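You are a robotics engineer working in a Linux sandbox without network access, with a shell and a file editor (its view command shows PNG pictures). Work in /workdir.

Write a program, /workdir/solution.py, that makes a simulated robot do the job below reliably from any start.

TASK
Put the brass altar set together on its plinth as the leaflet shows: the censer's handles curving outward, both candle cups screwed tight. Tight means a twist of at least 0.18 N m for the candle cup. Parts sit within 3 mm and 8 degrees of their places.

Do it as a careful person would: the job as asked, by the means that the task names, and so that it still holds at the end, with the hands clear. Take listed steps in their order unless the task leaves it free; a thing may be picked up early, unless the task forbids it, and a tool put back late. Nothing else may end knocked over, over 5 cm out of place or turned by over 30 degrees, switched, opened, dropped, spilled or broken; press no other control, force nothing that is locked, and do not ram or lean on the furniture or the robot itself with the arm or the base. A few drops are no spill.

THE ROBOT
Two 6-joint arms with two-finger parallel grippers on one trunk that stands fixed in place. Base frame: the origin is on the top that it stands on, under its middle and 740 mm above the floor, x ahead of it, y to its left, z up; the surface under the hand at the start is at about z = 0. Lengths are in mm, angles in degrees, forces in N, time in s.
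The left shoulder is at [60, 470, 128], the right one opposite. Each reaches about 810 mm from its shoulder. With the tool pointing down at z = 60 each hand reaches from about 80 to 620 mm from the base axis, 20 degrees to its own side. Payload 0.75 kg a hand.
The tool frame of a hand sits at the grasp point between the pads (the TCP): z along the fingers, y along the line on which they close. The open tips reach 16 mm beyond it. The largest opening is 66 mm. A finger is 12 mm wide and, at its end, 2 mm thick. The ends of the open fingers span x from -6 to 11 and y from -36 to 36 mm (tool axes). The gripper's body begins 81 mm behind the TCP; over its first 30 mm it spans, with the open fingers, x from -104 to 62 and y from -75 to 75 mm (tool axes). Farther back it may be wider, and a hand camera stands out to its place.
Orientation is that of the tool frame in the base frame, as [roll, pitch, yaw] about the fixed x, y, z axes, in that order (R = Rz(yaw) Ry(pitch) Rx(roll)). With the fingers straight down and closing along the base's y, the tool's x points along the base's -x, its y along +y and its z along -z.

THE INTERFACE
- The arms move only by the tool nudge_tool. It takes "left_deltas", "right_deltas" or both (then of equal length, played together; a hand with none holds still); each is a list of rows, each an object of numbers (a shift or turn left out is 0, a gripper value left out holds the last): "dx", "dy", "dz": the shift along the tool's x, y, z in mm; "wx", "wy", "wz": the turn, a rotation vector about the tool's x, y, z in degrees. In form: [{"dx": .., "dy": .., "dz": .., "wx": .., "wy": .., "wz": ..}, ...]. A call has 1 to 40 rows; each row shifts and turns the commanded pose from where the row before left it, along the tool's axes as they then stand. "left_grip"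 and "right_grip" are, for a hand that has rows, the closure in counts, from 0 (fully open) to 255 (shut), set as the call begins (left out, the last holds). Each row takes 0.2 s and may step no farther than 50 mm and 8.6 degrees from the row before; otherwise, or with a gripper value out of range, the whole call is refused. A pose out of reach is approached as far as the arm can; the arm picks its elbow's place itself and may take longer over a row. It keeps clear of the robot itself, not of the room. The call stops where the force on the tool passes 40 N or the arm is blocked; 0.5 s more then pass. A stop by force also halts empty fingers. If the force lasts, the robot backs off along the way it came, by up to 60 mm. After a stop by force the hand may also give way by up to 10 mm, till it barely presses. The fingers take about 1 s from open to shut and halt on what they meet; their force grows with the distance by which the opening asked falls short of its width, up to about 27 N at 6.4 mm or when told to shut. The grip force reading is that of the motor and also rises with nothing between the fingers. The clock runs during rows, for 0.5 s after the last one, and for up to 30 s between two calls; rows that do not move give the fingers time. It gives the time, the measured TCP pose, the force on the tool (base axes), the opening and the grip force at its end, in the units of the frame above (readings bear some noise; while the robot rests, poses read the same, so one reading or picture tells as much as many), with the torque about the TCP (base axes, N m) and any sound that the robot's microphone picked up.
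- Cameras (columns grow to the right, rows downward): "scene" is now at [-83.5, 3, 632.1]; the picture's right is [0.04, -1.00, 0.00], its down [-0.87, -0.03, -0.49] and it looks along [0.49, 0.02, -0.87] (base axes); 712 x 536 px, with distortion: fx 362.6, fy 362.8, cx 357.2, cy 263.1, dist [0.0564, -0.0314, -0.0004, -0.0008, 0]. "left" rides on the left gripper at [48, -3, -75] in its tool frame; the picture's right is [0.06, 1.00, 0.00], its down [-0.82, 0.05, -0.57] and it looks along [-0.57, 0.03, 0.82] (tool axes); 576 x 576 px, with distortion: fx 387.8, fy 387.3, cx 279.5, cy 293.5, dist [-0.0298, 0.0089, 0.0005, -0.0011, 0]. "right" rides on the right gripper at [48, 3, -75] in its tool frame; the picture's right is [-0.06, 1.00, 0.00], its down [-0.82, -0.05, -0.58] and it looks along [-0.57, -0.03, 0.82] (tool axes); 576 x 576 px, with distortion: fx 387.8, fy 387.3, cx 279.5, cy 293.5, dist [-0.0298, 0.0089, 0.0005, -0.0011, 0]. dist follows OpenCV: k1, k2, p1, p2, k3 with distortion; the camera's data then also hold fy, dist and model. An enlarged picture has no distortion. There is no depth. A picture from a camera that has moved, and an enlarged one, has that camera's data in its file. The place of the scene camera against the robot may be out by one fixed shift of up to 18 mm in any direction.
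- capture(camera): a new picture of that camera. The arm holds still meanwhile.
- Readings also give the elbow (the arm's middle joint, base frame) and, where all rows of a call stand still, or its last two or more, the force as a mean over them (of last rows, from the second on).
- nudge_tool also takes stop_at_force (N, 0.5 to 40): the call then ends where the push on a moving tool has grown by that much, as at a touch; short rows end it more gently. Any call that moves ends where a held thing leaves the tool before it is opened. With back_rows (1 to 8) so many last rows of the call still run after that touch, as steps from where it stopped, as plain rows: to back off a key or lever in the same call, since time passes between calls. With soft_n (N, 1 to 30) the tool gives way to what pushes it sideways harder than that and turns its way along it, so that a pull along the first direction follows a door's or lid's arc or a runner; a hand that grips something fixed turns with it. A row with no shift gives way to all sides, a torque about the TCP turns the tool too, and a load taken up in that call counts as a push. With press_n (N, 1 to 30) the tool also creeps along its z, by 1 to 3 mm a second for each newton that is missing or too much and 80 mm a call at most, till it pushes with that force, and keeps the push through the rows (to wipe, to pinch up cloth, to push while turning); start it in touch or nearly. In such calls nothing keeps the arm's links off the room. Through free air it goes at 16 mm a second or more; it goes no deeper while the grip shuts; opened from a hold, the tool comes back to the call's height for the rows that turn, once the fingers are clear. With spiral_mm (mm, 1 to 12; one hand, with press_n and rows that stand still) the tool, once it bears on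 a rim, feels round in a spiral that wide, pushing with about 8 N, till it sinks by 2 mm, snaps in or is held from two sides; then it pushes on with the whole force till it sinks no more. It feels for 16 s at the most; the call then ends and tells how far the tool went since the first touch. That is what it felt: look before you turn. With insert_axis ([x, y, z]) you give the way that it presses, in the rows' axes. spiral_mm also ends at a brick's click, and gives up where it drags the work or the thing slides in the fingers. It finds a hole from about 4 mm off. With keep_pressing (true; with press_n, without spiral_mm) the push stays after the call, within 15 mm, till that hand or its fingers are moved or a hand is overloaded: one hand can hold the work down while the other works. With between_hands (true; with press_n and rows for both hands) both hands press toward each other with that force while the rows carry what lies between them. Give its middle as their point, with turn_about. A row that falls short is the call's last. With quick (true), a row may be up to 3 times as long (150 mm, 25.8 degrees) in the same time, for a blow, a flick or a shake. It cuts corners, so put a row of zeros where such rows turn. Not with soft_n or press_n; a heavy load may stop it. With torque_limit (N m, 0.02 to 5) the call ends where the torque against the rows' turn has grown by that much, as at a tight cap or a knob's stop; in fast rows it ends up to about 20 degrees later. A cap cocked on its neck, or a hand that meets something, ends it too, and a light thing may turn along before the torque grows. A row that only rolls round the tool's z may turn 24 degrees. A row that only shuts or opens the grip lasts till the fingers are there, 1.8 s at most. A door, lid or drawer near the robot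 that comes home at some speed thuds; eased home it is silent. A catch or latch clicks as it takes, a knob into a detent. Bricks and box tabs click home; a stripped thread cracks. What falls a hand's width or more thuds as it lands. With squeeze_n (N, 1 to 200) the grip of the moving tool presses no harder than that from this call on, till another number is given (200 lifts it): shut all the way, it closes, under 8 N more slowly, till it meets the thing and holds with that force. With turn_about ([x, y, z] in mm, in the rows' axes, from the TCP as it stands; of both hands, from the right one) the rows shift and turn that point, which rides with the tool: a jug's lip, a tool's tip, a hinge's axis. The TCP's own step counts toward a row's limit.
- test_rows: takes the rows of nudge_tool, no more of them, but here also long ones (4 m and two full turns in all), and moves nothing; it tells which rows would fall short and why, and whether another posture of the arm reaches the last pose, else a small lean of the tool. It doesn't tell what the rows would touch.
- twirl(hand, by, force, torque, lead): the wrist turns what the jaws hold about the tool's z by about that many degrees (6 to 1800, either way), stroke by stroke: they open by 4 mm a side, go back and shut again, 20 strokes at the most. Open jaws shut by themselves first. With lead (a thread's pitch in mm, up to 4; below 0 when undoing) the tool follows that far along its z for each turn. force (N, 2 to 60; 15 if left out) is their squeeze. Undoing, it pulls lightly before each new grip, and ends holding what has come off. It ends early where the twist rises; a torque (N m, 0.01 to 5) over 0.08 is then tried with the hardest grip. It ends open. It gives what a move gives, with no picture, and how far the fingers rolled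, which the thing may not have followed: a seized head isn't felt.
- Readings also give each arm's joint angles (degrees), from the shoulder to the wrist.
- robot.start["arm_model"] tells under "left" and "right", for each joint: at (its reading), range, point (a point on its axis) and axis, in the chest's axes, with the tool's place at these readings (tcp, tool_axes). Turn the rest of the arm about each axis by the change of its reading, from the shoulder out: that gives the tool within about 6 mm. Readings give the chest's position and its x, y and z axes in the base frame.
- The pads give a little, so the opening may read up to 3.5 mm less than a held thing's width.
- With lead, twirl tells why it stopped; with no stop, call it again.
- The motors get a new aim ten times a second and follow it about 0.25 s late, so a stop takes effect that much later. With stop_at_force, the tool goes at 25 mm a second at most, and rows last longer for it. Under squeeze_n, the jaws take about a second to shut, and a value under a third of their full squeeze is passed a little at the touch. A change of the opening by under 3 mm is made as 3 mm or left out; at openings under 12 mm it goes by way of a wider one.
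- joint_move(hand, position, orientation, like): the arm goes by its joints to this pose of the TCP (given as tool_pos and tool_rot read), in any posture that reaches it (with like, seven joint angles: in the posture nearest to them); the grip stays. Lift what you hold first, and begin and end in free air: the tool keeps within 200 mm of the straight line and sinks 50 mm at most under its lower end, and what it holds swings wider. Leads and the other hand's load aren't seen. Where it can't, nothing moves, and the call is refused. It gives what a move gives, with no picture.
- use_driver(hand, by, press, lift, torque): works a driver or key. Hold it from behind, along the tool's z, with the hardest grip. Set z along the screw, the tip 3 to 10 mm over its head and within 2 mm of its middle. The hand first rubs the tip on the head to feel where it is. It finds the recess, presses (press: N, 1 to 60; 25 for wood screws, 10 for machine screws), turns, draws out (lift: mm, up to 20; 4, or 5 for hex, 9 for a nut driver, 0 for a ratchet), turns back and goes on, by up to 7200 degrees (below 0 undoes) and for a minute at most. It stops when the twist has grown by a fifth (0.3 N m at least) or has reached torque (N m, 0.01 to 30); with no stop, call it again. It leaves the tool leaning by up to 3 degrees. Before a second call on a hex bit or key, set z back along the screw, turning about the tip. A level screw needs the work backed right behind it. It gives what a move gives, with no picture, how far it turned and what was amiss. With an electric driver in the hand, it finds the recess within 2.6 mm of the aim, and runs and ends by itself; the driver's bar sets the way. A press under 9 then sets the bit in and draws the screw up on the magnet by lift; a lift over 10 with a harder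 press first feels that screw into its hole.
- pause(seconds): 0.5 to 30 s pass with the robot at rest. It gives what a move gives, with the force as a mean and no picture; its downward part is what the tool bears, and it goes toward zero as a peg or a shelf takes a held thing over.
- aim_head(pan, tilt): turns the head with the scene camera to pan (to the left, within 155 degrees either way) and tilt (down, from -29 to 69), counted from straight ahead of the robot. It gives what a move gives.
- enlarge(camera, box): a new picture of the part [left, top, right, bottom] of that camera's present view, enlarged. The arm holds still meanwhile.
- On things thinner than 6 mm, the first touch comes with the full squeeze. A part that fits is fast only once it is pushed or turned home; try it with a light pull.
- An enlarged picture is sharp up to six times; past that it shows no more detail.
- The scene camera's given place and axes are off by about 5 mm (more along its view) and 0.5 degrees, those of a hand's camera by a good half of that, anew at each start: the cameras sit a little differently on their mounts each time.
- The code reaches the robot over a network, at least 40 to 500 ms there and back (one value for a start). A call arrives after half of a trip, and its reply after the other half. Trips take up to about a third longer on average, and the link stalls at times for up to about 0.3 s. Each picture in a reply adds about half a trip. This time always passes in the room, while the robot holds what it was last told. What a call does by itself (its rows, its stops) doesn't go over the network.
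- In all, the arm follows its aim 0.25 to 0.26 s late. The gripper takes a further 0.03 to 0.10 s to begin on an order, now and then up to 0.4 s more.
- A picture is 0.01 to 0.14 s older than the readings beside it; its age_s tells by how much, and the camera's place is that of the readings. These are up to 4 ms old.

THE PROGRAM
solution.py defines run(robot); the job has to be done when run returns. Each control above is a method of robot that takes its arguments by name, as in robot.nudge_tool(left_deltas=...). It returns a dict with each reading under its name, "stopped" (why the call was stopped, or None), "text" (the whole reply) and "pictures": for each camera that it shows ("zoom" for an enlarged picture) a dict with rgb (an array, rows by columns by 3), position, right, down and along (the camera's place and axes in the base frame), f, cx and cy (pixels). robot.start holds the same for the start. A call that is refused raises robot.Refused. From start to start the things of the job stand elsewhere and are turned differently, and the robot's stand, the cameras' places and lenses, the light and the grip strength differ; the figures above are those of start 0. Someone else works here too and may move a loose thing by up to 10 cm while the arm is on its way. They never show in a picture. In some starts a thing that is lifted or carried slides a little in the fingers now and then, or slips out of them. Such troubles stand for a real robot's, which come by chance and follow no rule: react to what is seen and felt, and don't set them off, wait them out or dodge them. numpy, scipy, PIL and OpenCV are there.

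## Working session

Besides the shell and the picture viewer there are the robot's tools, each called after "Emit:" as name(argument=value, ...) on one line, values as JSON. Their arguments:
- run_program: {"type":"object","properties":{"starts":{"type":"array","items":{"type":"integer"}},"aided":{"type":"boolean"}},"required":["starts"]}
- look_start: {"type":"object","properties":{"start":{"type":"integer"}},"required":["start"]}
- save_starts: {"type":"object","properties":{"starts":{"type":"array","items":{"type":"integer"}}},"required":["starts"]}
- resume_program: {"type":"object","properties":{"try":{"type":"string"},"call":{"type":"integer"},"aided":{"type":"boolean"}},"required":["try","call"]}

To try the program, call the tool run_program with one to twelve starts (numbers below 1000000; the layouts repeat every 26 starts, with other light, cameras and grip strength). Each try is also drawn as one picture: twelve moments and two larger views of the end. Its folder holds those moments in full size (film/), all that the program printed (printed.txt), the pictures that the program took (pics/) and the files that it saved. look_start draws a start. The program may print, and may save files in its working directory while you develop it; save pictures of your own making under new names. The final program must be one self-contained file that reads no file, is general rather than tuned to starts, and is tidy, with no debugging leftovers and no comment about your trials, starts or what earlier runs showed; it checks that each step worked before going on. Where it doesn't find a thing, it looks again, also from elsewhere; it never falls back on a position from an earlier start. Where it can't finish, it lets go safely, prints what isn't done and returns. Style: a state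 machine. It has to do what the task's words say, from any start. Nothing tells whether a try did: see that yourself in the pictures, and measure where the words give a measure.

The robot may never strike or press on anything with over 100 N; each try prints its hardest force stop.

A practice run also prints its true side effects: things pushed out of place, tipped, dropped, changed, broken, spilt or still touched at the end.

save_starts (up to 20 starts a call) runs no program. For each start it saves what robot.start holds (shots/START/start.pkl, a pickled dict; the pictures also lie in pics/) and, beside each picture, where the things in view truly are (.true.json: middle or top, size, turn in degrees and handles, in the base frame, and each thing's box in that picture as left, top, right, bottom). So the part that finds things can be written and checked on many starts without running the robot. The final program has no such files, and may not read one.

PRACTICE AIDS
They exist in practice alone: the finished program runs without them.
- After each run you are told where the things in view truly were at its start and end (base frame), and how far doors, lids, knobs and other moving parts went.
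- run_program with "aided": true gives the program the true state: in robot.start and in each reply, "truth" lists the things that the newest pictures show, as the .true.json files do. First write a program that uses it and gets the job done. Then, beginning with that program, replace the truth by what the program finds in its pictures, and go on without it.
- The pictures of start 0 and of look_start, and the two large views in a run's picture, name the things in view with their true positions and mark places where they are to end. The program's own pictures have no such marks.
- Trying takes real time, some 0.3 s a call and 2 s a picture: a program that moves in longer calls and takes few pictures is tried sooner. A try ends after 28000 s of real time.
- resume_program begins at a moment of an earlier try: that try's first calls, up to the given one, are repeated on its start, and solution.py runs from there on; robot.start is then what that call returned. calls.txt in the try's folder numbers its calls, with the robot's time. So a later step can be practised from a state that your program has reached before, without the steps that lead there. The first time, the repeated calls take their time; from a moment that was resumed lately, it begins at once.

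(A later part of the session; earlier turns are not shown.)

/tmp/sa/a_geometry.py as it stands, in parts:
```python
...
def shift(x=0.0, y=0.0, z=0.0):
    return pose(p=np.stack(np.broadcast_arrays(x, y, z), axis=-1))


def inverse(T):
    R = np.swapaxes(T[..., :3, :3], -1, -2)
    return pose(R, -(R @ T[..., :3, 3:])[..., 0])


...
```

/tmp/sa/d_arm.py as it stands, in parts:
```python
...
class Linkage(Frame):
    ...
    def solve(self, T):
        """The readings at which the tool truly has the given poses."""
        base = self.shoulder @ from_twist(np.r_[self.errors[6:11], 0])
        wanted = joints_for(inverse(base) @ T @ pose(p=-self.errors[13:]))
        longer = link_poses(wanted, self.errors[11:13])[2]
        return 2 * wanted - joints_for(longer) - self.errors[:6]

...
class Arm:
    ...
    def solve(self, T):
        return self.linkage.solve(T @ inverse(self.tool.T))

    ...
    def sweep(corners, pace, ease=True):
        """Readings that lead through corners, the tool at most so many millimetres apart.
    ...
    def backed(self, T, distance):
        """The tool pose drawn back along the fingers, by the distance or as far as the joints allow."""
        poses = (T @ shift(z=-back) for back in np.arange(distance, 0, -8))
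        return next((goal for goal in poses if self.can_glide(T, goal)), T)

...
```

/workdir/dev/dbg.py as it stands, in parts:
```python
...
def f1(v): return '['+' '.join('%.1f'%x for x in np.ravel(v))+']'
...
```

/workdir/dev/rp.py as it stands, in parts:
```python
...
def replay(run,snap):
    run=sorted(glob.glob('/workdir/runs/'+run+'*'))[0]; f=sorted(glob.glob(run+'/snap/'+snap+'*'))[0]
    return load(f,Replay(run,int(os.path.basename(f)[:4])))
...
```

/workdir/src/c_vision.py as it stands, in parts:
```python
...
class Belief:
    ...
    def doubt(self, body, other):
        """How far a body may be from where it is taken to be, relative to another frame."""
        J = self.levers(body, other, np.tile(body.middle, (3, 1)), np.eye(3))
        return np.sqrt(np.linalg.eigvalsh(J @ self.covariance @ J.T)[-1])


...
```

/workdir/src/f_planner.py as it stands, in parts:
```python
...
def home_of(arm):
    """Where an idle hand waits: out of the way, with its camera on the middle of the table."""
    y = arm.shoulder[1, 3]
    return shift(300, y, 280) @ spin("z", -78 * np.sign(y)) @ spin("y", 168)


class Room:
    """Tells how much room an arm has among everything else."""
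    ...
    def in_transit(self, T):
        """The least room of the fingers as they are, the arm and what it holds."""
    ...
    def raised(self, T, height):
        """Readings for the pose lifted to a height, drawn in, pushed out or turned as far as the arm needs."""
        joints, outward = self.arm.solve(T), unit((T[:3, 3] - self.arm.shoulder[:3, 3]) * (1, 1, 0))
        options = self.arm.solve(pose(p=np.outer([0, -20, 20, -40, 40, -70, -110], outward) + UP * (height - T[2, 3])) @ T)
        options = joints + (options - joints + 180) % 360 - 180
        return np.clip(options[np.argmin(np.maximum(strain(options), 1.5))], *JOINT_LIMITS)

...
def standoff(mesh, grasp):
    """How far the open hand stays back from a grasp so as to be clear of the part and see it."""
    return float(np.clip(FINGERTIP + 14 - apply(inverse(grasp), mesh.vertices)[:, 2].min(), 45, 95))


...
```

Emit:
run_program(starts=[189,190,166,167,168,169,170,171,172,173,174,175])

```text
start 189: the program ran to its end; ended at 1831 s after 1296 calls; force stops 0; side effects: none; picture: runs/034_start189/film.png
truly, at the start (base frame, mm): altar plinth middle [292.0, 133.0, 15.0], turned -83.0 degrees; censer stand middle [92.0, 171.0, 19.0], turned 62.0 degrees; censer bowl middle [117.0, -227.0, 36.0], turned -100.0 degrees; censer lid middle [461.0, 415.0, 31.0], turned -146.0 degrees; censer handle middle [417.0, -124.0, 6.0], turned -14.0 degrees; candlestick foot middle [306.0, 458.0, 55.0], turned 164.0 degrees; candlestick stem middle [135.0, 268.0, 28.0], turned -77.0 degrees; drip dish middle [-16.0, 269.0, 8.0], turned -87.0 degrees; censer handle middle [159.0, -36.0, 6.0], turned 25.0 degrees; candlestick foot middle [274.0, -158.0, 55.0], turned -49.0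 degrees; candlestick stem middle [564.0, -226.0, 28.0], turned 151.0 degrees; drip dish middle [448.0, -224.0, 8.0], turned 179.0 degrees; candle cup middle [205.0, 416.0, 13.0], turned -130.0 degrees; candle cup middle [102.0, -107.0, 13.0], turned -40.0 degrees; handle block middle [365.0, -180.0, 12.0], turned -90.0 degrees
truly, at the end (base frame, mm): altar plinth middle [293.0, 133.0, 15.0], turned -83.0 degrees; censer stand middle [292.0, 133.0, 43.0], turned 97.0 degrees; censer bowl middle [292.0, 133.0, 86.0], turned -83.0 degrees; censer lid middle [291.0, 133.0, 146.0], turned 97.0 degrees; censer handle middle [284.0, 203.0, 122.0], turned 97.0 degrees; candlestick foot middle [277.0, 267.0, 79.0], turned 5.0 degrees; candlestick stem middle [277.0, 267.0, 86.0], turned -54.0 degrees; drip dish middle [276.0, 267.0, 122.0], turned 74.0 degrees; censer handle middle [300.0, 63.0, 122.0], turned -83.0 degrees; candlestick foot middle [308.0, -2.0, 79.0], turned -85.0 degrees; candlestick stem middle [308.0, -2.0, 86.0], turned -175.0 degrees; drip dish middle [308.0, -2.0, 122.0], turned 92.0 degrees; candle cup middle [277.0, 267.0, 140.0], turned -176.0 degrees; candle cup middle [308.0, -2.0, 140.0], turned -69.0 degrees; handle block middle [365.0, -180.0, 12.0], turned -90.0 degrees
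!158:carry:the left arm was stopped: stopped in row 14 (left hand): the held thin; 222:set_down; tw24/31; tw14/29/36; tw23/29/28; tw27/29/26
The altar set is together.

start 190: the program ran to its end; ended at 2291 s after 1343 calls; force stops 0; side effects: none; picture: runs/034_start190/film.png
truly, at the start (base frame, mm): altar plinth middle [423.0, 119.0, 15.0], turned 89.0 degrees; censer stand middle [272.0, 91.0, 19.0], turned -49.0 degrees; censer bowl middle [259.0, -77.0, 36.0], turned -9.0 degrees; censer lid middle [526.0, 432.0, 31.0], turned 139.0 degrees; censer handle middle [302.0, -199.0, 6.0], turned -10.0 degrees; candlestick foot middle [395.0, 364.0, 55.0], turned -11.0 degrees; candlestick stem middle [184.0, 374.0, 28.0], turned 66.0 degrees; drip dish middle [302.0, 458.0, 8.0], turned -146.0 degrees; censer handle middle [201.0, -183.0, 6.0], turned 27.0 degrees; candlestick foot middle [385.0, -186.0, 55.0], turned 104.0 degrees; candlestick stem middle [418.0, -298.0, 28.0], turned 136.0 degrees; drip dish middle [548.0, -261.0, 8.0], turned 27.0 degrees; candle cup middle [312.0, 277.0, 13.0], turned -32.0 degrees; candle cup middle [137.0, -199.0, 13.0], turned -91.0 degrees; handle block middle [465.0, -180.0, 12.0], turned -90.0 degrees; altar set leaflet middle [613.0, 82.0, 133.0], turned -89.0 degrees
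truly, at the end (base frame, mm): altar plinth middle [423.0, 118.0, 15.0], turned 89.0 degrees; censer stand middle [423.0, 119.0, 43.0], turned 89.0 degrees; censer bowl middle [422.0, 118.0, 86.0], turned -91.0 degrees; censer lid middle [422.0, 118.0, 146.0], turned 89.0 degrees; censer handle middle [421.0, 48.0, 122.0], turned -91.0 degrees; candlestick foot middle [426.0, 253.0, 79.0], turned -2.0 degrees; candlestick stem middle [426.0, 253.0, 86.0], turned 128.0 degrees; drip dish middle [426.0, 253.0, 122.0], turned -58.0 degrees; censer handle middle [424.0, 189.0, 122.0], turned 89.0 degrees; candlestick foot middle [421.0, -17.0, 79.0], turned -2.0 degrees; candlestick stem middle [420.0, -17.0, 86.0], turned -145.0 degrees; drip dish middle [420.0, -17.0, 122.0], turned 109.0 degrees; candle cup middle [426.0, 253.0, 140.0], turned -138.0 degrees; candle cup middle [421.0, -17.0, 140.0], turned -157.0 degrees; handle block middle [465.0, -180.0, 12.0], turned -90.0 degrees
421:insert; tw27/22/24; tw1/18/29/32; tw22/23/24/30; tw14/11/31/39
The altar set is together.

start 166: the program ran to its end; ended at 2078 s after 1314 calls; force stops 0; side effects: none; picture: runs/034_start166/film.png
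truly, at the start (base frame, mm): altar plinth middle [425.0, 89.0, 15.0], turned -90.0 degrees; censer stand middle [274.0, 170.0, 19.0], turned 131.0 degrees; censer bowl middle [270.0, -4.0, 36.0], turned -180.0 degrees; censer lid middle [542.0, 453.0, 31.0], turned 9.0 degrees; censer handle middle [221.0, -213.0, 6.0], turned 27.0 degrees; candlestick foot middle [250.0, 537.0, 55.0], turned 117.0 degrees; candlestick stem middle [238.0, 347.0, 28.0], turned 62.0 degrees; drip dish middle [371.0, 406.0, 8.0], turned -178.0 degrees; censer handle middle [313.0, -140.0, 6.0], turned -82.0 degrees; candlestick foot middle [395.0, -284.0, 55.0], turned -96.0 degrees; candlestick stem middle [561.0, -296.0, 28.0], turned -57.0 degrees; drip dish middle [135.0, -102.0, 8.0], turned -5.0 degrees; candle cup middle [292.0, 383.0, 13.0], turned 71.0 degrees; candle cup middle [543.0, -236.0, 13.0], turned -128.0 degrees; handle block middle [465.0, -180.0, 12.0], turned -90.0 degrees; altar set leaflet middle [631.0, 94.0, 133.0], turned -85.0 degrees
truly, at the end (base frame, mm): altar plinth middle [425.0, 89.0, 15.0], turned -90.0 degrees; censer stand middle [426.0, 89.0, 43.0], turned -90.0 degrees; censer bowl middle [426.0, 89.0, 86.0], turned 90.0 degrees; censer lid middle [426.0, 89.0, 146.0], turned -90.0 degrees; censer handle middle [426.0, 159.0, 122.0], turned 90.0 degrees; candlestick foot middle [424.0, 224.0, 79.0], turned 179.0 degrees; candlestick stem middle [424.0, 224.0, 86.0], turned 7.0 degrees; drip dish middle [424.0, 224.0, 122.0], turned -90.0 degrees; censer handle middle [427.0, 18.0, 122.0], turned -90.0 degrees; candlestick foot middle [426.0, -46.0, 79.0], turned 179.0 degrees; candlestick stem middle [426.0, -45.0, 86.0], turned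 -12.0 degrees; drip dish middle [426.0, -45.0, 122.0], turned -33.0 degrees; candle cup middle [424.0, 224.0, 140.0], turned 76.0 degrees; candle cup middle [426.0, -46.0, 140.0], turned 79.0 degrees; handle block middle [465.0, -180.0, 12.0], turned -90.0 degrees
571:reach; tw18/24/24/29; tw9/4/27/33; 947:set_down; tw27/36; tw15/39
The altar set is together.

start 167: the program ran to its end; ended at 2168 s after 1321 calls; force stops 0; side effects: none; picture: runs/034_start167/film.png
truly, at the start (base frame, mm): altar plinth middle [388.0, 91.0, 15.0], turned -93.0 degrees; censer stand middle [265.0, 473.0, 19.0], turned -63.0 degrees; censer bowl middle [241.0, -2.0, 36.0], turned -101.0 degrees; censer lid middle [170.0, 327.0, 31.0], turned 138.0 degrees; censer handle middle [514.0, -72.0, 6.0], turned 126.0 degrees; candlestick foot middle [307.0, 371.0, 55.0], turned -122.0 degrees; candlestick stem middle [420.0, 398.0, 28.0], turned 34.0 degrees; drip dish middle [542.0, 455.0, 8.0], turned 93.0 degrees; censer handle middle [447.0, -229.0, 16.0], turned 102.0 degrees; candlestick foot middle [601.0, -261.0, 55.0], turned 22.0 degrees; candlestick stem middle [360.0, -254.0, 28.0], turned -146.0 degrees; drip dish middle [312.0, -175.0, 8.0], turned 24.0 degrees; candle cup middle [261.0, 283.0, 13.0], turned 105.0 degrees; candle cup middle [176.0, -134.0, 13.0], turned 20.0 degrees; handle block middle [456.0, -231.0, 12.0], turned -91.0 degrees; altar set leaflet middle [665.0, 113.0, 133.0], turned -91.0 degrees
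truly, at the end (base frame, mm): altar plinth middle [388.0, 91.0, 15.0], turned -94.0 degrees; censer stand middle [388.0, 91.0, 43.0], turned -94.0 degrees; censer bowl middle [388.0, 91.0, 86.0], turned 86.0 degrees; censer lid middle [387.0, 91.0, 146.0], turned -94.0 degrees; censer handle middle [393.0, 161.0, 122.0], turned 86.0 degrees; candlestick foot middle [396.0, 225.0, 79.0], turned -95.0 degrees; candlestick stem middle [396.0, 226.0, 86.0], turned -101.0 degrees; drip dish middle [396.0, 226.0, 122.0], turned 133.0 degrees; censer handle middle [382.0, 20.0, 122.0], turned -94.0 degrees; candlestick foot middle [380.0, -44.0, 79.0], turned 85.0 degrees; candlestick stem middle [379.0, -44.0, 86.0], turned -59.0 degrees; drip dish middle [379.0, -44.0, 122.0], turned -42.0 degrees; candle cup middle [396.0, 225.0, 140.0], turned 16.0 degrees; candle cup middle [380.0, -44.0, 140.0], turned -110.0 degrees; handle block middle [456.0, -231.0, 12.0], turned -91.0 degrees
366:set_down; tw4/29/29/35; tw42; !972:reach:no clear way for the left arm; !978:reach:no clear way for the left arm; 997:set_down; tw31/38; tw14/31/43
The altar set is together.

start 168: the program ran to its end; ended at 2279 s after 1392 calls; force stops 0; side effects: none; picture: runs/034_start168/film.png
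truly, at the start (base frame, mm): altar plinth middle [454.0, 77.0, 15.0], turned -89.0 degrees; censer stand middle [168.0, 137.0, 19.0], turned 46.0 degrees; censer bowl middle [308.0, -335.0, 36.0], turned -55.0 degrees; censer lid middle [298.0, 242.0, 31.0], turned 40.0 degrees; censer handle middle [87.0, -100.0, 6.0], turned -140.0 degrees; candlestick foot middle [213.0, 477.0, 55.0], turned -109.0 degrees; candlestick stem middle [428.0, 379.0, 28.0], turned 148.0 degrees; drip dish middle [396.0, 505.0, 8.0], turned -41.0 degrees; censer handle middle [219.0, -103.0, 6.0], turned -155.0 degrees; candlestick foot middle [279.0, 8.0, 55.0], turned 71.0 degrees; candlestick stem middle [340.0, -151.0, 28.0], turned -60.0 degrees; drip dish middle [506.0, -298.0, 8.0], turned -45.0 degrees; candle cup middle [236.0, 406.0, 13.0], turned -167.0 degrees; candle cup middle [133.0, 15.0, 13.0], turned 62.0 degrees; handle block middle [465.0, -180.0, 12.0], turned -90.0 degrees
truly, at the end (base frame, mm): altar plinth middle [455.0, 77.0, 15.0], turned -90.0 degrees; censer stand middle [455.0, 77.0, 43.0], turned -89.0 degrees; censer bowl middle [455.0, 76.0, 86.0], turned -89.0 degrees; censer lid middle [456.0, 76.0, 146.0], turned 91.0 degrees; censer handle middle [456.0, 6.0, 122.0], turned -89.0 degrees; candlestick foot middle [456.0, -58.0, 79.0], turned -91.0 degrees; candlestick stem middle [453.0, 212.0, 86.0], turned 37.0 degrees; drip dish middle [454.0, 213.0, 122.0], turned 46.0 degrees; censer handle middle [454.0, 147.0, 122.0], turned 91.0 degrees; candlestick foot middle [454.0, 212.0, 79.0], turned 179.0 degrees; candlestick stem middle [456.0, -58.0, 86.0], turned -23.0 degrees; drip dish middle [456.0, -57.0, 122.0], turned -138.0 degrees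; candle cup middle [454.0, 212.0, 140.0], turned 39.0 degrees; candle cup middle [456.0, -58.0, 140.0], turned -96.0 degrees; handle block middle [465.0, -180.0, 12.0], turned -90.0 degrees
197:set_down; 459:insert; tw23/22/30; tw4/11/22/32; tw13/25/27/29; tw16/6/-6/19; tw12/2/-1/29; tw23/7/-6/21; tw8/20/32/35
The altar set is together.

start 169: the program ran to its end; ended at 1896 s after 1254 calls; force stops 0; side effects: none; picture: runs/034_start169/film.png
truly, at the start (base frame, mm): altar plinth middle [357.0, 159.0, 15.0], turned -93.0 degrees; censer stand middle [244.0, 242.0, 19.0], turned 101.0 degrees; censer bowl middle [204.0, 58.0, 36.0], turned 49.0 degrees; censer lid middle [497.0, 436.0, 31.0], turned 15.0 degrees; censer handle middle [410.0, -65.0, 6.0], turned -107.0 degrees; candlestick foot middle [247.0, 427.0, 55.0], turned -87.0 degrees; candlestick stem middle [464.0, 223.0, 28.0], turned -75.0 degrees; drip dish middle [81.0, 203.0, 8.0], turned 78.0 degrees; censer handle middle [301.0, -219.0, 6.0], turned 41.0 degrees; candlestick foot middle [435.0, -299.0, 55.0], turned 80.0 degrees; candlestick stem middle [310.0, -86.0, 28.0], turned -15.0 degrees; drip dish middle [124.0, -70.0, 8.0], turned -85.0 degrees; candle cup middle [154.0, 268.0, 13.0], turned 105.0 degrees; candle cup middle [26.0, -83.0, 13.0], turned -178.0 degrees; handle block middle [415.0, -130.0, 12.0], turned -90.0 degrees; altar set leaflet middle [602.0, 135.0, 133.0], turned -89.0 degrees
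truly, at the end (base frame, mm): altar plinth middle [358.0, 159.0, 15.0], turned -93.0 degrees; censer stand middle [358.0, 159.0, 43.0], turned 87.0 degrees; censer bowl middle [357.0, 158.0, 86.0], turned 87.0 degrees; censer lid middle [356.0, 158.0, 146.0], turned -93.0 degrees; censer handle middle [353.0, 88.0, 122.0], turned -93.0 degrees; candlestick foot middle [365.0, 294.0, 79.0], turned -95.0 degrees; candlestick stem middle [365.0, 294.0, 86.0], turned 156.0 degrees; drip dish middle [365.0, 294.0, 122.0], turned -165.0 degrees; censer handle middle [362.0, 229.0, 122.0], turned 87.0 degrees; candlestick foot middle [350.0, 24.0, 79.0], turned -95.0 degrees; candlestick stem middle [349.0, 24.0, 86.0], turned -48.0 degrees; drip dish middle [350.0, 24.0, 122.0], turned -137.0 degrees; candle cup middle [350.0, 24.0, 140.0], turned 43.0 degrees; candle cup middle [365.0, 294.0, 140.0], turned 30.0 degrees; handle block middle [415.0, -131.0, 12.0], turned -90.0 degrees
tw31; tw36; tw21/23/22/31; tw28/23/32
The altar set is together.

start 170: the program ran to its end; ended at 2243 s after 1298 calls; force stops 0; side effects: none; picture: runs/034_start170/film.png
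truly, at the start (base frame, mm): altar plinth middle [423.0, 97.0, 15.0], turned -91.0 degrees; censer stand middle [209.0, 219.0, 19.0], turned -96.0 degrees; censer bowl middle [261.0, -78.0, 36.0], turned -89.0 degrees; censer lid middle [455.0, 371.0, 31.0], turned 10.0 degrees; censer handle middle [369.0, -222.0, 6.0], turned 112.0 degrees; candlestick foot middle [299.0, 515.0, 55.0], turned 102.0 degrees; candlestick stem middle [341.0, 355.0, 28.0], turned 40.0 degrees; drip dish middle [570.0, 504.0, 8.0], turned 75.0 degrees; censer handle middle [127.0, -193.0, 6.0], turned 72.0 degrees; candlestick foot middle [592.0, -185.0, 55.0], turned -33.0 degrees; candlestick stem middle [188.0, 139.0, 28.0], turned 137.0 degrees; drip dish middle [473.0, -292.0, 8.0], turned -156.0 degrees; candle cup middle [145.0, 305.0, 13.0], turned 38.0 degrees; candle cup middle [229.0, 58.0, 13.0], turned 8.0 degrees; handle block middle [465.0, -180.0, 12.0], turned -90.0 degrees
truly, at the end (base frame, mm): altar plinth middle [423.0, 97.0, 15.0], turned -91.0 degrees; censer stand middle [422.0, 97.0, 43.0], turned 89.0 degrees; censer bowl middle [422.0, 98.0, 86.0], turned -92.0 degrees; censer lid middle [423.0, 97.0, 146.0], turned 88.0 degrees; censer handle middle [419.0, 27.0, 122.0], turned -92.0 degrees; candlestick foot middle [425.0, 232.0, 79.0], turned 178.0 degrees; candlestick stem middle [420.0, -37.0, 86.0], turned 12.0 degrees; drip dish middle [424.0, 232.0, 122.0], turned 102.0 degrees; censer handle middle [425.0, 168.0, 122.0], turned 88.0 degrees; candlestick foot middle [421.0, -38.0, 79.0], turned -2.0 degrees; candlestick stem middle [424.0, 232.0, 86.0], turned 74.0 degrees; drip dish middle [421.0, -37.0, 122.0], turned 158.0 degrees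; candle cup middle [425.0, 232.0, 140.0], turned 32.0 degrees; candle cup middle [421.0, -38.0, 140.0], turned -102.0 degrees; handle block middle [465.0, -180.0, 12.0], turned -90.0 degrees
508:reach; tw17/21/28/29; tw9/6/4/10; tw7/28/23/27; tw20/36; tw36
The altar set is together.

start 171: the program ran to its end; ended at 2056 s after 1321 calls; force stops 0; side effects: none; picture: runs/034_start171/film.png
truly, at the start (base frame, mm): altar plinth middle [381.0, 119.0, 15.0], turned -93.0 degrees; censer stand middle [330.0, -157.0, 19.0], turned 160.0 degrees; censer bowl middle [208.0, 6.0, 36.0], turned -136.0 degrees; censer lid middle [651.0, 409.0, 31.0], turned 106.0 degrees; censer handle middle [512.0, 132.0, 6.0], turned 6.0 degrees; candlestick foot middle [194.0, 159.0, 55.0], turned -28.0 degrees; candlestick stem middle [196.0, 270.0, 28.0], turned -68.0 degrees; drip dish middle [409.0, 366.0, 8.0], turned -120.0 degrees; censer handle middle [479.0, -295.0, 6.0], turned -23.0 degrees; candlestick foot middle [362.0, -381.0, 55.0], turned -44.0 degrees; candlestick stem middle [578.0, -165.0, 28.0], turned -90.0 degrees; drip dish middle [172.0, -152.0, 8.0], turned 57.0 degrees; candle cup middle [315.0, 417.0, 13.0], turned -131.0 degrees; candle cup middle [336.0, -228.0, 13.0], turned 81.0 degrees; handle block middle [465.0, -180.0, 12.0], turned -90.0 degrees
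truly, at the end (base frame, mm): altar plinth middle [381.0, 119.0, 15.0], turned -93.0 degrees; censer stand middle [380.0, 120.0, 43.0], turned 87.0 degrees; censer bowl middle [380.0, 120.0, 86.0], turned 87.0 degrees; censer lid middle [380.0, 120.0, 146.0], turned 87.0 degrees; censer handle middle [376.0, 50.0, 122.0], turned -93.0 degrees; candlestick foot middle [387.0, 254.0, 79.0], turned -4.0 degrees; candlestick stem middle [387.0, 255.0, 86.0], turned 169.0 degrees; drip dish middle [387.0, 254.0, 122.0], turned 96.0 degrees; censer handle middle [384.0, 191.0, 122.0], turned 87.0 degrees; candlestick foot middle [375.0, -16.0, 79.0], turned -94.0 degrees; candlestick stem middle [375.0, -15.0, 86.0], turned -58.0 degrees; drip dish middle [375.0, -15.0, 122.0], turned -35.0 degrees; candle cup middle [387.0, 254.0, 140.0], turned 44.0 degrees; candle cup middle [375.0, -16.0, 140.0], turned -94.0 degrees; handle block middle [465.0, -180.0, 12.0], turned -90.0 degrees
154:set_down; !512:carry:the right arm was stopped: stopped in row 6 (right hand): the held thi; tw7/22/28/28; tw13/15/14/36; tw3/8/16/32; tw21/29/35
The altar set is together.

start 172: the program ran to its end; ended at 2143 s after 1266 calls; force stops 0; side effects: none; picture: runs/034_start172/film.png
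truly, at the start (base frame, mm): altar plinth middle [418.0, 17.0, 15.0], turned -88.0 degrees; censer stand middle [267.0, 213.0, 19.0], turned -108.0 degrees; censer bowl middle [266.0, -8.0, 36.0], turned 79.0 degrees; censer lid middle [496.0, 328.0, 31.0], turned 166.0 degrees; censer handle middle [281.0, -195.0, 6.0], turned -133.0 degrees; candlestick foot middle [91.0, 162.0, 55.0], turned -121.0 degrees; candlestick stem middle [183.0, 24.0, 28.0], turned 140.0 degrees; drip dish middle [199.0, 375.0, 8.0], turned 45.0 degrees; censer handle middle [667.0, -280.0, 6.0], turned -136.0 degrees; candlestick foot middle [538.0, -409.0, 55.0], turned -138.0 degrees; candlestick stem middle [162.0, -28.0, 28.0], turned 165.0 degrees; drip dish middle [295.0, -394.0, 8.0], turned -100.0 degrees; candle cup middle [308.0, 365.0, 13.0], turned 179.0 degrees; candle cup middle [139.0, -192.0, 13.0], turned 148.0 degrees; handle block middle [465.0, -280.0, 12.0], turned -90.0 degrees; altar set leaflet middle [637.0, 8.0, 133.0], turned -87.0 degrees
truly, at the end (base frame, mm): altar plinth middle [418.0, 17.0, 15.0], turned -88.0 degrees; censer stand middle [418.0, 17.0, 43.0], turned -88.0 degrees; censer bowl middle [419.0, 17.0, 86.0], turned 92.0 degrees; censer lid middle [418.0, 17.0, 146.0], turned 92.0 degrees; censer handle middle [417.0, 87.0, 122.0], turned 92.0 degrees; candlestick foot middle [414.0, 152.0, 79.0], turned -89.0 degrees; candlestick stem middle [414.0, 153.0, 86.0], turned 80.0 degrees; drip dish middle [414.0, 153.0, 122.0], turned 151.0 degrees; censer handle middle [421.0, -54.0, 122.0], turned -88.0 degrees; candlestick foot middle [423.0, -117.0, 79.0], turned 91.0 degrees; candlestick stem middle [423.0, -117.0, 86.0], turned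 -170.0 degrees; drip dish middle [422.0, -117.0, 122.0], turned 172.0 degrees; candle cup middle [414.0, 152.0, 140.0], turned -155.0 degrees; candle cup middle [423.0, -117.0, 140.0], turned -103.0 degrees; handle block middle [465.0, -280.0, 12.0], turned -90.0 degrees
364:set_down; tw21/19/29/25; tw5/3/18/37; tw21/19/30/36; tw11/9/-4/28; tw29/26/19
The altar set is together.

start 173: the program ran to its end; ended at 1951 s after 1386 calls; force stops 0; side effects: none; picture: runs/034_start173/film.png
truly, at the start (base frame, mm): altar plinth middle [407.0, 112.0, 15.0], turned -89.0 degrees; censer stand middle [142.0, 200.0, 19.0], turned 79.0 degrees; censer bowl middle [250.0, 80.0, 36.0], turned -40.0 degrees; censer lid middle [537.0, 445.0, 31.0], turned -49.0 degrees; censer handle middle [510.0, 112.0, 6.0], turned -84.0 degrees; candlestick foot middle [273.0, 387.0, 55.0], turned -10.0 degrees; candlestick stem middle [123.0, 112.0, 28.0], turned -137.0 degrees; drip dish middle [166.0, 307.0, 8.0], turned 121.0 degrees; censer handle middle [550.0, -268.0, 6.0], turned -37.0 degrees; candlestick foot middle [271.0, -224.0, 55.0], turned 125.0 degrees; candlestick stem middle [501.0, -36.0, 28.0], turned -51.0 degrees; drip dish middle [264.0, -121.0, 8.0], turned -95.0 degrees; candle cup middle [251.0, 212.0, 13.0], turned -65.0 degrees; candle cup middle [427.0, -300.0, 13.0], turned -172.0 degrees; handle block middle [465.0, -180.0, 12.0], turned -90.0 degrees; altar set leaflet middle [666.0, 81.0, 133.0], turned -91.0 degrees
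truly, at the end (base frame, mm): altar plinth middle [407.0, 112.0, 15.0], turned -89.0 degrees; censer stand middle [406.0, 113.0, 43.0], turned -89.0 degrees; censer bowl middle [406.0, 113.0, 86.0], turned 92.0 degrees; censer lid middle [406.0, 113.0, 146.0], turned -88.0 degrees; censer handle middle [409.0, 42.0, 122.0], turned -88.0 degrees; candlestick foot middle [403.0, 247.0, 79.0], turned 0.0 degrees; candlestick stem middle [404.0, 247.0, 86.0], turned 106.0 degrees; drip dish middle [404.0, 248.0, 122.0], turned 80.0 degrees; censer handle middle [404.0, 183.0, 122.0], turned 92.0 degrees; candlestick foot middle [410.0, -23.0, 79.0], turned -90.0 degrees; candlestick stem middle [410.0, -23.0, 86.0], turned -123.0 degrees; drip dish middle [410.0, -23.0, 122.0], turned 117.0 degrees; candle cup middle [403.0, 247.0, 140.0], turned 33.0 degrees; candle cup middle [410.0, -23.0, 140.0], turned 179.0 degrees; handle block middle [465.0, -180.0, 12.0], turned -90.0 degrees
69:set_down; !195:carry:the left arm was stopped: stopped in row 6 (left hand): the held thing; tw12/22/26/38; tw16/4/13/34; tw13/22/20/32; tw23/27/24
The altar set is together.

start 174: the program ran to its end; ended at 1941 s after 1281 calls; force stops 0; side effects: none; picture: runs/034_start174/film.png
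truly, at the start (base frame, mm): altar plinth middle [361.0, 119.0, 15.0], turned -95.0 degrees; censer stand middle [180.0, 266.0, 19.0], turned 123.0 degrees; censer bowl middle [196.0, 101.0, 36.0], turned -93.0 degrees; censer lid middle [397.0, 457.0, 31.0], turned 134.0 degrees; censer handle middle [118.0, -266.0, 6.0], turned -145.0 degrees; candlestick foot middle [201.0, 480.0, 55.0], turned -4.0 degrees; candlestick stem middle [62.0, 155.0, 28.0], turned 142.0 degrees; drip dish middle [-49.0, 182.0, 8.0], turned -64.0 degrees; censer handle middle [224.0, -53.0, 6.0], turned -22.0 degrees; candlestick foot middle [9.0, -180.0, 55.0], turned 97.0 degrees; candlestick stem middle [134.0, -57.0, 28.0], turned 105.0 degrees; drip dish middle [333.0, -296.0, 8.0], turned 37.0 degrees; candle cup middle [74.0, 340.0, 13.0], turned -16.0 degrees; candle cup middle [268.0, -177.0, 13.0], turned -56.0 degrees; handle block middle [365.0, -180.0, 12.0], turned -90.0 degrees
truly, at the end (base frame, mm): altar plinth middle [361.0, 119.0, 15.0], turned -95.0 degrees; censer stand middle [360.0, 119.0, 43.0], turned 85.0 degrees; censer bowl middle [360.0, 119.0, 86.0], turned -96.0 degrees; censer lid middle [360.0, 119.0, 146.0], turned 84.0 degrees; censer handle middle [353.0, 49.0, 122.0], turned -96.0 degrees; candlestick foot middle [372.0, 253.0, 79.0], turned -96.0 degrees; candlestick stem middle [372.0, 253.0, 86.0], turned 32.0 degrees; drip dish middle [372.0, 253.0, 122.0], turned 4.0 degrees; censer handle middle [368.0, 189.0, 122.0], turned 84.0 degrees; candlestick foot middle [350.0, -16.0, 79.0], turned -6.0 degrees; candlestick stem middle [350.0, -16.0, 86.0], turned 32.0 degrees; drip dish middle [350.0, -16.0, 122.0], turned -48.0 degrees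; candle cup middle [372.0, 253.0, 140.0], turned 44.0 degrees; candle cup middle [350.0, -16.0, 140.0], turned 170.0 degrees; handle block middle [365.0, -180.0, 12.0], turned -90.0 degrees
!606:grasp:the right arm was stopped: stopped in row 6 (right hand): the held thi; tw17/22/28/31; tw10/7/3/40; 963:set_down; tw7/20/28/27; tw29/34
The altar set is together.

start 175: the program ran to its end; ended at 2444 s after 1362 calls; force stops 0; side effects: none; picture: runs/034_start175/film.png
truly, at the start (base frame, mm): altar plinth middle [390.0, 51.0, 15.0], turned -93.0 degrees; censer stand middle [115.0, 326.0, 19.0], turned -31.0 degrees; censer bowl middle [263.0, -23.0, 36.0], turned -107.0 degrees; censer lid middle [368.0, 314.0, 31.0], turned 87.0 degrees; censer handle middle [487.0, -173.0, 6.0], turned -178.0 degrees; candlestick foot middle [503.0, 363.0, 55.0], turned -154.0 degrees; candlestick stem middle [113.0, 146.0, 28.0], turned 27.0 degrees; drip dish middle [181.0, 225.0, 8.0], turned 30.0 degrees; censer handle middle [228.0, -233.0, 6.0], turned 163.0 degrees; candlestick foot middle [125.0, -153.0, 55.0], turned 168.0 degrees; candlestick stem middle [202.0, 118.0, 28.0], turned -179.0 degrees; drip dish middle [315.0, -229.0, 8.0], turned -108.0 degrees; candle cup middle [255.0, 351.0, 13.0], turned -108.0 degrees; candle cup middle [132.0, -301.0, 13.0], turned 63.0 degrees; handle block middle [415.0, -230.0, 12.0], turned -90.0 degrees
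truly, at the end (base frame, mm): altar plinth middle [391.0, 51.0, 15.0], turned -93.0 degrees; censer stand middle [391.0, 52.0, 43.0], turned -93.0 degrees; censer bowl middle [390.0, 52.0, 86.0], turned -93.0 degrees; censer lid middle [390.0, 52.0, 146.0], turned 87.0 degrees; censer handle middle [394.0, 122.0, 122.0], turned 87.0 degrees; candlestick foot middle [398.0, 186.0, 79.0], turned 86.0 degrees; candlestick stem middle [384.0, -84.0, 86.0], turned 47.0 degrees; drip dish middle [397.0, 186.0, 122.0], turned -95.0 degrees; censer handle middle [386.0, -19.0, 122.0], turned -93.0 degrees; candlestick foot middle [383.0, -84.0, 79.0], turned 86.0 degrees; candlestick stem middle [398.0, 186.0, 86.0], turned 57.0 degrees; drip dish middle [383.0, -83.0, 122.0], turned 174.0 degrees; candle cup middle [398.0, 186.0, 140.0], turned -153.0 degrees; candle cup middle [383.0, -84.0, 140.0], turned -61.0 degrees; handle block middle [415.0, -230.0, 12.0], turned -90.0 degrees
!380:carry:no clear way for the left arm; !387:carry:no clear way for the left arm; 392:set_down; tw18/25/27/30; tw15/8/5/31; tw15/10/1/36; 1012:set_down; !1046:carry:the right arm was stopped: stopped in row 5 (right hand): the held thi; tw10/24/23/24; tw-1/8/29/31
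The altar set is together.
```

```bash
cd /workdir/dev; cat tr.sh; for s in 168 172 175; do echo == $s; grep -E "twist|stroke |leave_cup" ../runs/034_start$s/trace.txt | cut -c1-170 | tail -14; done
```

```text
#!/bin/bash
# tr.sh RUN from to [lines]
awk -v a=$2 -v b=$3 '/^\[/{n=substr($1,2)+0} n>=a&&n<=b' /workdir/runs/$1*/trace.txt | grep -v "push\|\] choose\|\] survey\|\] decide\|look.*plinth" | cut -c1-${5:-130} | head -${4:-40}
== 168
      twist 2 -1 -2 3 0 7 6 9 8 2 6 7 11 13 6 14 2 4 9 14
      twist -5 -3 -6 5 3 3 8 8 13 1 10 11 12 11 12 17 5 17 12 7 16 6 16 7
      twist -7 3 -5 1 -1 -1 -1 11 4 7 7 13 6 5 6 17 6
      twist -4 -8 -5 -2 2 0 5 7 13 7 11 13 8 12 12 6 13 10
      twist 1 1 1 -4 11 3 5 5 10 3 13 6 6 10 14 11 12 7
      twist -3 -5 -3 -5 -3 3 6 -1 -3 5 8 11 4 6 11 10 11
      twist -9 0 -4 9 3 11 3 13 6 5 4 7 10 8 12 11 10
      twist 1 -5 11 0 -3 3 2 4 3 0 8 11 6 9 11 9 6
      twist -8 2 1 -3 -1 3 4 -1 15 7 13 5 16 13 25 27 29
      twist 12 16 6 -6 19
      twist 21 18 12 2 -1 29
      twist 28 18 23 7 -6 21
      twist 21 18 12 9 8 20 32 35
[1382 2263s 4691r] leave_cup 
== 172
      twist 9 3 7 4 5 -1 4 4 5 4 2 8 4 5 6 5 4 6 8 3 1 4 5 3 3 4 4 6 7
      twist 6 3 5 4 6 10 4 8 4 3 4 4 3 2 4 2 4 2 1 8 8 6 1 7 5 11 17 21 19 29 25
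      twist 5 3 18 37
[942 1610s 2858r] leave_cup 
      stroke left lean 0 480 240
      twist 2 1 5 8 4 5 3 8 4 6 5 6 8 6 7 4 5 2 8 5 9 7 4 6 8 -1 5 5 3
      twist 6 4 1 5 1 1 2 3 7 9 3 9 5 7 1 6 8 6 9 6 2 7 5 7 4 3 4 7 5
      twist 4 2 8 5 3 2 0 8 7 4 5 6 1 9 7 5 7 10 8 6 8 4 2 6 6 10 9 2 6
      twist 4 5 8 7 1 3 7 7 9 4 4 5 5 4 -1 4 6 5 9 5 8 4 6 6 3 4 2 6 3
      twist 5 7 5 3 3 3 6 4 6 6 7 9 3 9 6 4 6 7 6 6 6 2 8 3 7 4 10 9 8
      twist 4 6 5 8 8 7 8 5 1 4 4 10 8 6 7 7 6 3 7 1 2 4 8 8 7 9 18 20 21 19 30 36
      twist 16 11 9 -4 28
      twist 29 26 19
[1256 2124s 4244r] leave_cup 
== 175
      twist 10 3 4 3 7 4 2 3 5 7 4 8 7 4 5 7 6 9 7 3 7 10 7 6 0 8 8 7 3
      twist 8 3 8 8 13 11 11 18 25 27 30
      twist 16 15 8 5 31
      twist 23 19 15 10 1 36
[988 1793s 3221r] leave_cup 
      stroke right lean 0 570 330
      twist 4 7 3 7 9 4 7 5 7 7 5 3 6 11 3 4 7 4 8 3 8 6 3 6 4 6 8 4 8
      twist 7 4 3 8 3 5 2 5 4 6 5 4 3 3 4 5 5 4 5 5 7 7 8 7 10 3 9 4 3
      twist 6 6 4 7 6 2 6 9 5 2 5 4 6 4 6 4 1 8 8 6 5 3 6 5 6 9 0 5 6
      twist 4 5 4 3 5 5 9 5 7 4 6 6 6 9 4 3 11 8 5 3 7 5 6 3 5 7 3 6 2
      twist 7 3 5 6 5 1 7 5 5 4 4 4 1 7 7 4 5 5 6 4 7 4 6 5 5 5 5 4 5
      twist 8 6 4 4 8 5 2 7 4 10 4 6 5 7 6 6 7 2 7 10 7 3 9 4 4 7 10 24 23 24
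      twist 5 -1 8 29 31
[1352 2425s 4803r] leave_cup 
```

```bash
cd /workdir/dev; sed -n '/^\[9[4-9][0-9] /,/^\[1010 /p' ../runs/034_start167/trace.txt | cut -c1-140 | head -40; echo; sed -n '/^\[3[5-9][0-9] /,/^\[4[0-9][0-9] /p' ../runs/034_start175/trace.txt | cut -c1-140 | head -44
```

```text
[940 1562s 2719r] screw 
   look 109 s2.8 cup:100/100/100 plinth:100/97/- foot:92/70/- stand:-/93/- bowl:83/61/- lid:-/86/93 handle:66/84/77 stem:-/72/100 dish:94/91
      offset [-0.5 -0.0 -2.8 -0.1 0.3 -0.0]
      shut 25.9 of 26.6 force 32.0
      twist 19 24 24 24 22 17 13 4 29 29 35
[960 1587s 2781r] screw 
   look 110 s2.7 cup:100/100/92 plinth:100/95/- foot:96/67/0 stand:-/92/- bowl:83/65/- lid:-/86/94 handle:70/85/75 stem:-/72/100 dish:95/91/
      offset [-0.5 0.2 -2.8 -0.1 0.4 -0.0]
      shut 25.3 of 26.6 force 31.8
      twist 42
[968 1600s 2803r] leave_cup 
   look 111 s2.9 cup:-/100/91 plinth:82/95/- foot:34/70/- stand:53/80/- bowl:100/65/- lid:97/86/93 handle:80/-/- handle:68/87/78 stem:-/66/9
      offset [-0.3 0.1 -2.7 0.1 0.4 -0.0]
[972 1602s 2810r] choose 
[972 1602s 2810r] reach take:l26 seat:l50 second cup
Trouble in 'reach': no clear way for the left arm
[975 1616s 2820r] recover 
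   forget cup [266.0 279.4 12.9]
[975 1616s 2820r] survey 
   look 112 s1.8 plinth:68 bowl:89 lid:94 handle:91 handle:81 dish:78 dish:73 NOT foot foot stand stem stem cup
   found cup q0.90 [266.6 279.4 12.9] tilt 76
[978 1618s 2826r] choose 
[978 1618s 2826r] reach take:l36 seat:l40 second cup
Trouble in 'reach': no clear way for the left arm
[978 1618s 2827r] recover 
   forget cup [266.6 279.4 12.9]
[978 1618s 2827r] survey 
   look 113 s1.3 plinth:67 foot:61 bowl:88 lid:100 handle:91 handle:87 dish:78 dish:72 NOT foot stand stem stem cup
   found cup q0.90 [266.5 279.3 12.9] tilt 76
[981 1622s 2833r] choose 
[981 1622s 2835r] reach take:l4 set :l4 take:l36 seat:l40 second cup
   look 114 s0.5 cup:96/85 
[986 1635s 2845r] grasp 
      push [-0.3 -0.2 -4.2] miss [-0.2 0.3 -0.3] F [0.0 -2.4 5.3]
      push [0.2 -0.5 -2.7] miss [0.4 0.2 -0.6] F [1.4 -1.4 6.6]
      push [-0.3 -0.3 -1.4] miss [1.0 -0.3 -0.2] F [3.1 -1.0 4.9]
      push [-1.0 0.2 -1.8] miss [0.5 0.1 -0.4] F [2.3 0.0 6.1]
      push [-0.5 -0.2 -1.6] miss [0.1 0.3 -0.7] F [-1.6 1.5 3.8]
      shut 25.0 of 26.6 force 31.9
   look 115 s1.1 cup:90/72 

[359 653s 791r] decide 
[359 653s 793r] hand_over offe:r36 rece:l63 seat:l20 first handle
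   look 72 s1.7 handle:86/100 
   look 73 s3.0 handle:93/88 
   look 74 s1.4 handle:88/89 
      shut 11.2 of 12.0 force 33.1
   look 75 s1.9 handle:84/69 
[380 693s 849r] decide 
[380 693s 849r] carry seat:l20 first handle
Trouble in 'carry': no clear way for the left arm
[380 693s 851r] recover 
   look 76 s1.5 handle:89/84 
[383 697s 859r] survey 
   look 77 s1.7 plinth:71 foot:62 bowl:70 lid:96 handle:92 NOT foot stand
[387 707s 871r] choose 
[387 707s 871r] decide 
[387 707s 871r] carry seat:l20 first handle
Trouble in 'carry': no clear way for the left arm
[387 707s 873r] recover 
   look 78 s1.1 handle:93/92 
[390 712s 881r] survey 
   look 79 s1.1 plinth:68 foot:70 foot:52 bowl:83 lid:92 handle:92 NOT stand
[392 714s 885r] choose 
[392 714s 885r] decide 
[392 714s 886r] set_down set :l12 None
   look 80 s0.9 handle:92/66 
   look 81 s0.8 handle:92/66 
   look 82 s2.5 handle:94/66 
   look 83 s4.3  NOT handle
   look 84 s4.9  NOT handle
   look 85 s6.4 handle:92/22 
   look 86 s3.7  NOT handle
   look 87 s7.8  NOT handle
   look 88 s1.9  NOT handle
   look 89 s7.6  NOT handle
      push [0.2 -1.7 -3.8] miss [-0.6 0.1 0.4] F [0.9 -0.7 4.1]
      push [0.6 -0.1 -4.0] miss [-0.2 0.1 0.2] F [-0.9 -1.0 4.9]
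      push [0.2 -0.1 -4.0] miss [-0.6 0.3 -0.7] F [0.4 0.1 3.6]
      push [0.6 -0.3 -3.9] miss [-0.7 0.7 -0.1] F [0.6 -1.5 4.3]
      push [0.7 -0.7 -4.0] miss [-0.7 0.6 0.3] F [0.2 -1.9 4.7]
      push [0.7 -0.6 -4.0] miss [-0.6 0.3 -0.3] F [0.4 -0.7 4.5]
      push [0.6 -0.3 -1.8] miss [-0.3 -0.4 1.4] F [1.0 -2.7 10.0]
      push [0.3 0.4 -2.4] miss [-0.2 -0.8 2.4] F [0.9 -2.2 10.4]
   look 90 s0.3  NOT handle
```

```bash
cd /workdir; ls -l --time-style=full-iso runs/034_start1*/calls.txt | awk '{print $7,$9}' | cut -c1-8,19-; grep -E "found cup|forget cup|^\[.*reach .*cup" runs/034_start167/trace.txt | cut -c1-100; cd dev; cat > t119.py <<'E'
"""t119.py RUN snap: why there is no way"""
from rp import *
A,state=replay(sys.argv[1],sys.argv[2]); w=A.world; mv=A.moves[0]; arm=mv.arm
if state=='carry': goal=shift(z=PLACES[mv.subject].depth+HOVER)@mv.tool_pose
else:
    part=mv.subject; goal=arm.backed(mv.tool_pose, standoff(part.mesh, inverse(part.world) @ mv.tool_pose)+40*(w.belief.doubt(part,arm.camera)>4))
room=Room(w,arm); start=arm.pose
print('start',f1(start[:3,3]),f1(arm.solve(start)),'room %.1f'%room.in_transit(start),'goal',f1(goal[:3,3]),f1(arm.solve(goal)),'room %.1f'%room.in_transit(goal),f1(room.at(goal,arm.opening,arm.opening)))
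for s in (start,home_of(arm)):
  ends=arm.solve(np.array([s,goal])); rooms=[room.in_transit(T)-1.5 for T in (s,goal)]; low,high=sorted((s[2,3],goal[2,3]))
  for height in [low,*(high+r for r in (0,60,150,210))]:
    corners=[ends[0],*(room.raised(T,height) for T in (s,goal) if T[2,3]<height-1),ends[1]]
    poses=arm.linkage.poses(arm.sweep(corners,12,ease=False))[2]
    needed=np.minimum(7,np.minimum(*[r+7*gap(poses,T)[0]/90 for r,T in zip(rooms,(s,goal))]))
    have=np.array([room.in_transit(T) for T in poses]); k=np.argmin(have-needed)
    print('  h %.0f'%height,'worst',k,'of',len(poses),f1(poses[k][:3,3]),'have %.1f need %.1f'%(have[k],needed[k]),f1(room.at(poses[k],arm.opening,arm.opening)))
E
python t119.py 034_start167 0978_reach; python t119.py 034_start175 0380_carry
```

```text
00:00:00 runs/034_start166/calls.txt
00:00:00 runs/034_start167/calls.txt
00:00:00 runs/034_start168/calls.txt
00:00:00 runs/034_start169/calls.txt
00:00:00 runs/034_start170/calls.txt
00:00:00 runs/034_start171/calls.txt
00:00:00 runs/034_start172/calls.txt
00:00:00 runs/034_start173/calls.txt
00:00:00 runs/034_start174/calls.txt
00:00:00 runs/034_start175/calls.txt
00:00:00 runs/034_start189/calls.txt
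00:00:00 runs/034_start190/calls.txt
   found cup q0.91 [180.4 -139.6 12.9] tilt 76
   found cup q0.90 [267.8 279.4 12.9] tilt 76
[660 1124s 1551r] reach take:r36 seat:r40 first cup
[972 1602s 2810r] reach take:l26 seat:l50 second cup
   forget cup [266.0 279.4 12.9]
   found cup q0.90 [266.6 279.4 12.9] tilt 76
[978 1618s 2826r] reach take:l36 seat:l40 second cup
   forget cup [266.6 279.4 12.9]
   found cup q0.90 [266.5 279.3 12.9] tilt 76
[981 1622s 2835r] reach take:l4 set :l4 take:l36 seat:l40 second cup
[1011 1677s 2900r] reach take:l36 seat:l40 second cup
start [298.5 471.2 280.4] [9.1 -23.0 103.9 -8.5 100.2 87.3] room 25.0 goal [276.0 242.4 60.7] [-54.8 21.7 101.2 15.7 93.4 -160.6] room 6.0 [27.8 11.0]
  h 61 worst 84 of 94 [292.1 261.6 83.3] have -12.4 need 7.0 [8.0 -7.4]
  h 280 worst 105 of 108 [282.4 234.1 82.2] have 5.1 need 6.4 [23.8 10.1]
  h 340 worst 111 of 114 [285.9 230.8 79.0] have 3.7 need 6.4 [21.8 8.7]
  h 430 worst 112 of 118 [318.0 217.6 94.5] have -7.9 need 7.0 [-0.5 -2.9]
  h 490 worst 120 of 126 [319.1 221.9 95.4] have -7.6 need 7.0 [-1.8 -2.6]
  h 61 worst 84 of 94 [292.0 261.5 83.2] have -12.7 need 7.0 [8.0 -7.7]
  h 280 worst 103 of 106 [282.4 234.2 82.2] have 5.1 need 6.4 [23.8 10.1]
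  h 340 worst 111 of 114 [285.8 230.8 79.0] have 3.7 need 6.4 [21.8 8.7]
  h 430 worst 112 of 118 [318.0 217.6 94.5] have -7.9 need 7.0 [-0.5 -2.9]
  h 490 worst 120 of 126 [319.1 221.8 95.4] have -7.6 need 7.0 [-1.8 -2.6]
start [203.9 55.5 190.5] [-46.8 7.2 112.7 -76.2 68.0 39.6] room 25.0 goal [389.9 -5.1 176.8] [-50.6 37.0 47.0 -13.4 82.7 -137.4] room 5.2 [30.0 30.0]
  h 177 worst 19 of 68 [242.7 29.5 184.3] have 2.4 need 7.0 [30.0 7.4]
  h 190 worst 20 of 68 [245.3 27.0 189.0] have 3.8 need 7.0 [30.0 8.8]
  h 250 worst 74 of 76 [387.3 -1.0 188.3] have 1.8 need 4.7 [30.0 30.0]
  h 340 worst 86 of 88 [387.4 -1.0 188.3] have 1.9 need 4.7 [30.0 30.0]
  h 400 worst 87 of 90 [382.8 2.0 189.6] have 0.1 need 5.0 [30.0 30.0]
  h 177 worst 78 of 84 [408.6 28.7 191.0] have -1.2 need 6.9 [18.7 30.0]
  h 280 worst 94 of 96 [387.0 -0.4 188.0] have 1.2 need 4.7 [30.0 30.0]
  h 340 worst 104 of 106 [387.4 -1.0 188.3] have 1.8 need 4.7 [30.0 30.0]
  h 430 worst 111 of 114 [382.3 2.5 191.4] have 1.3 need 5.1 [30.0 30.0]
  h 490 worst 120 of 122 [386.0 -1.2 186.4] have 0.7 need 4.6 [30.0 30.0]
```

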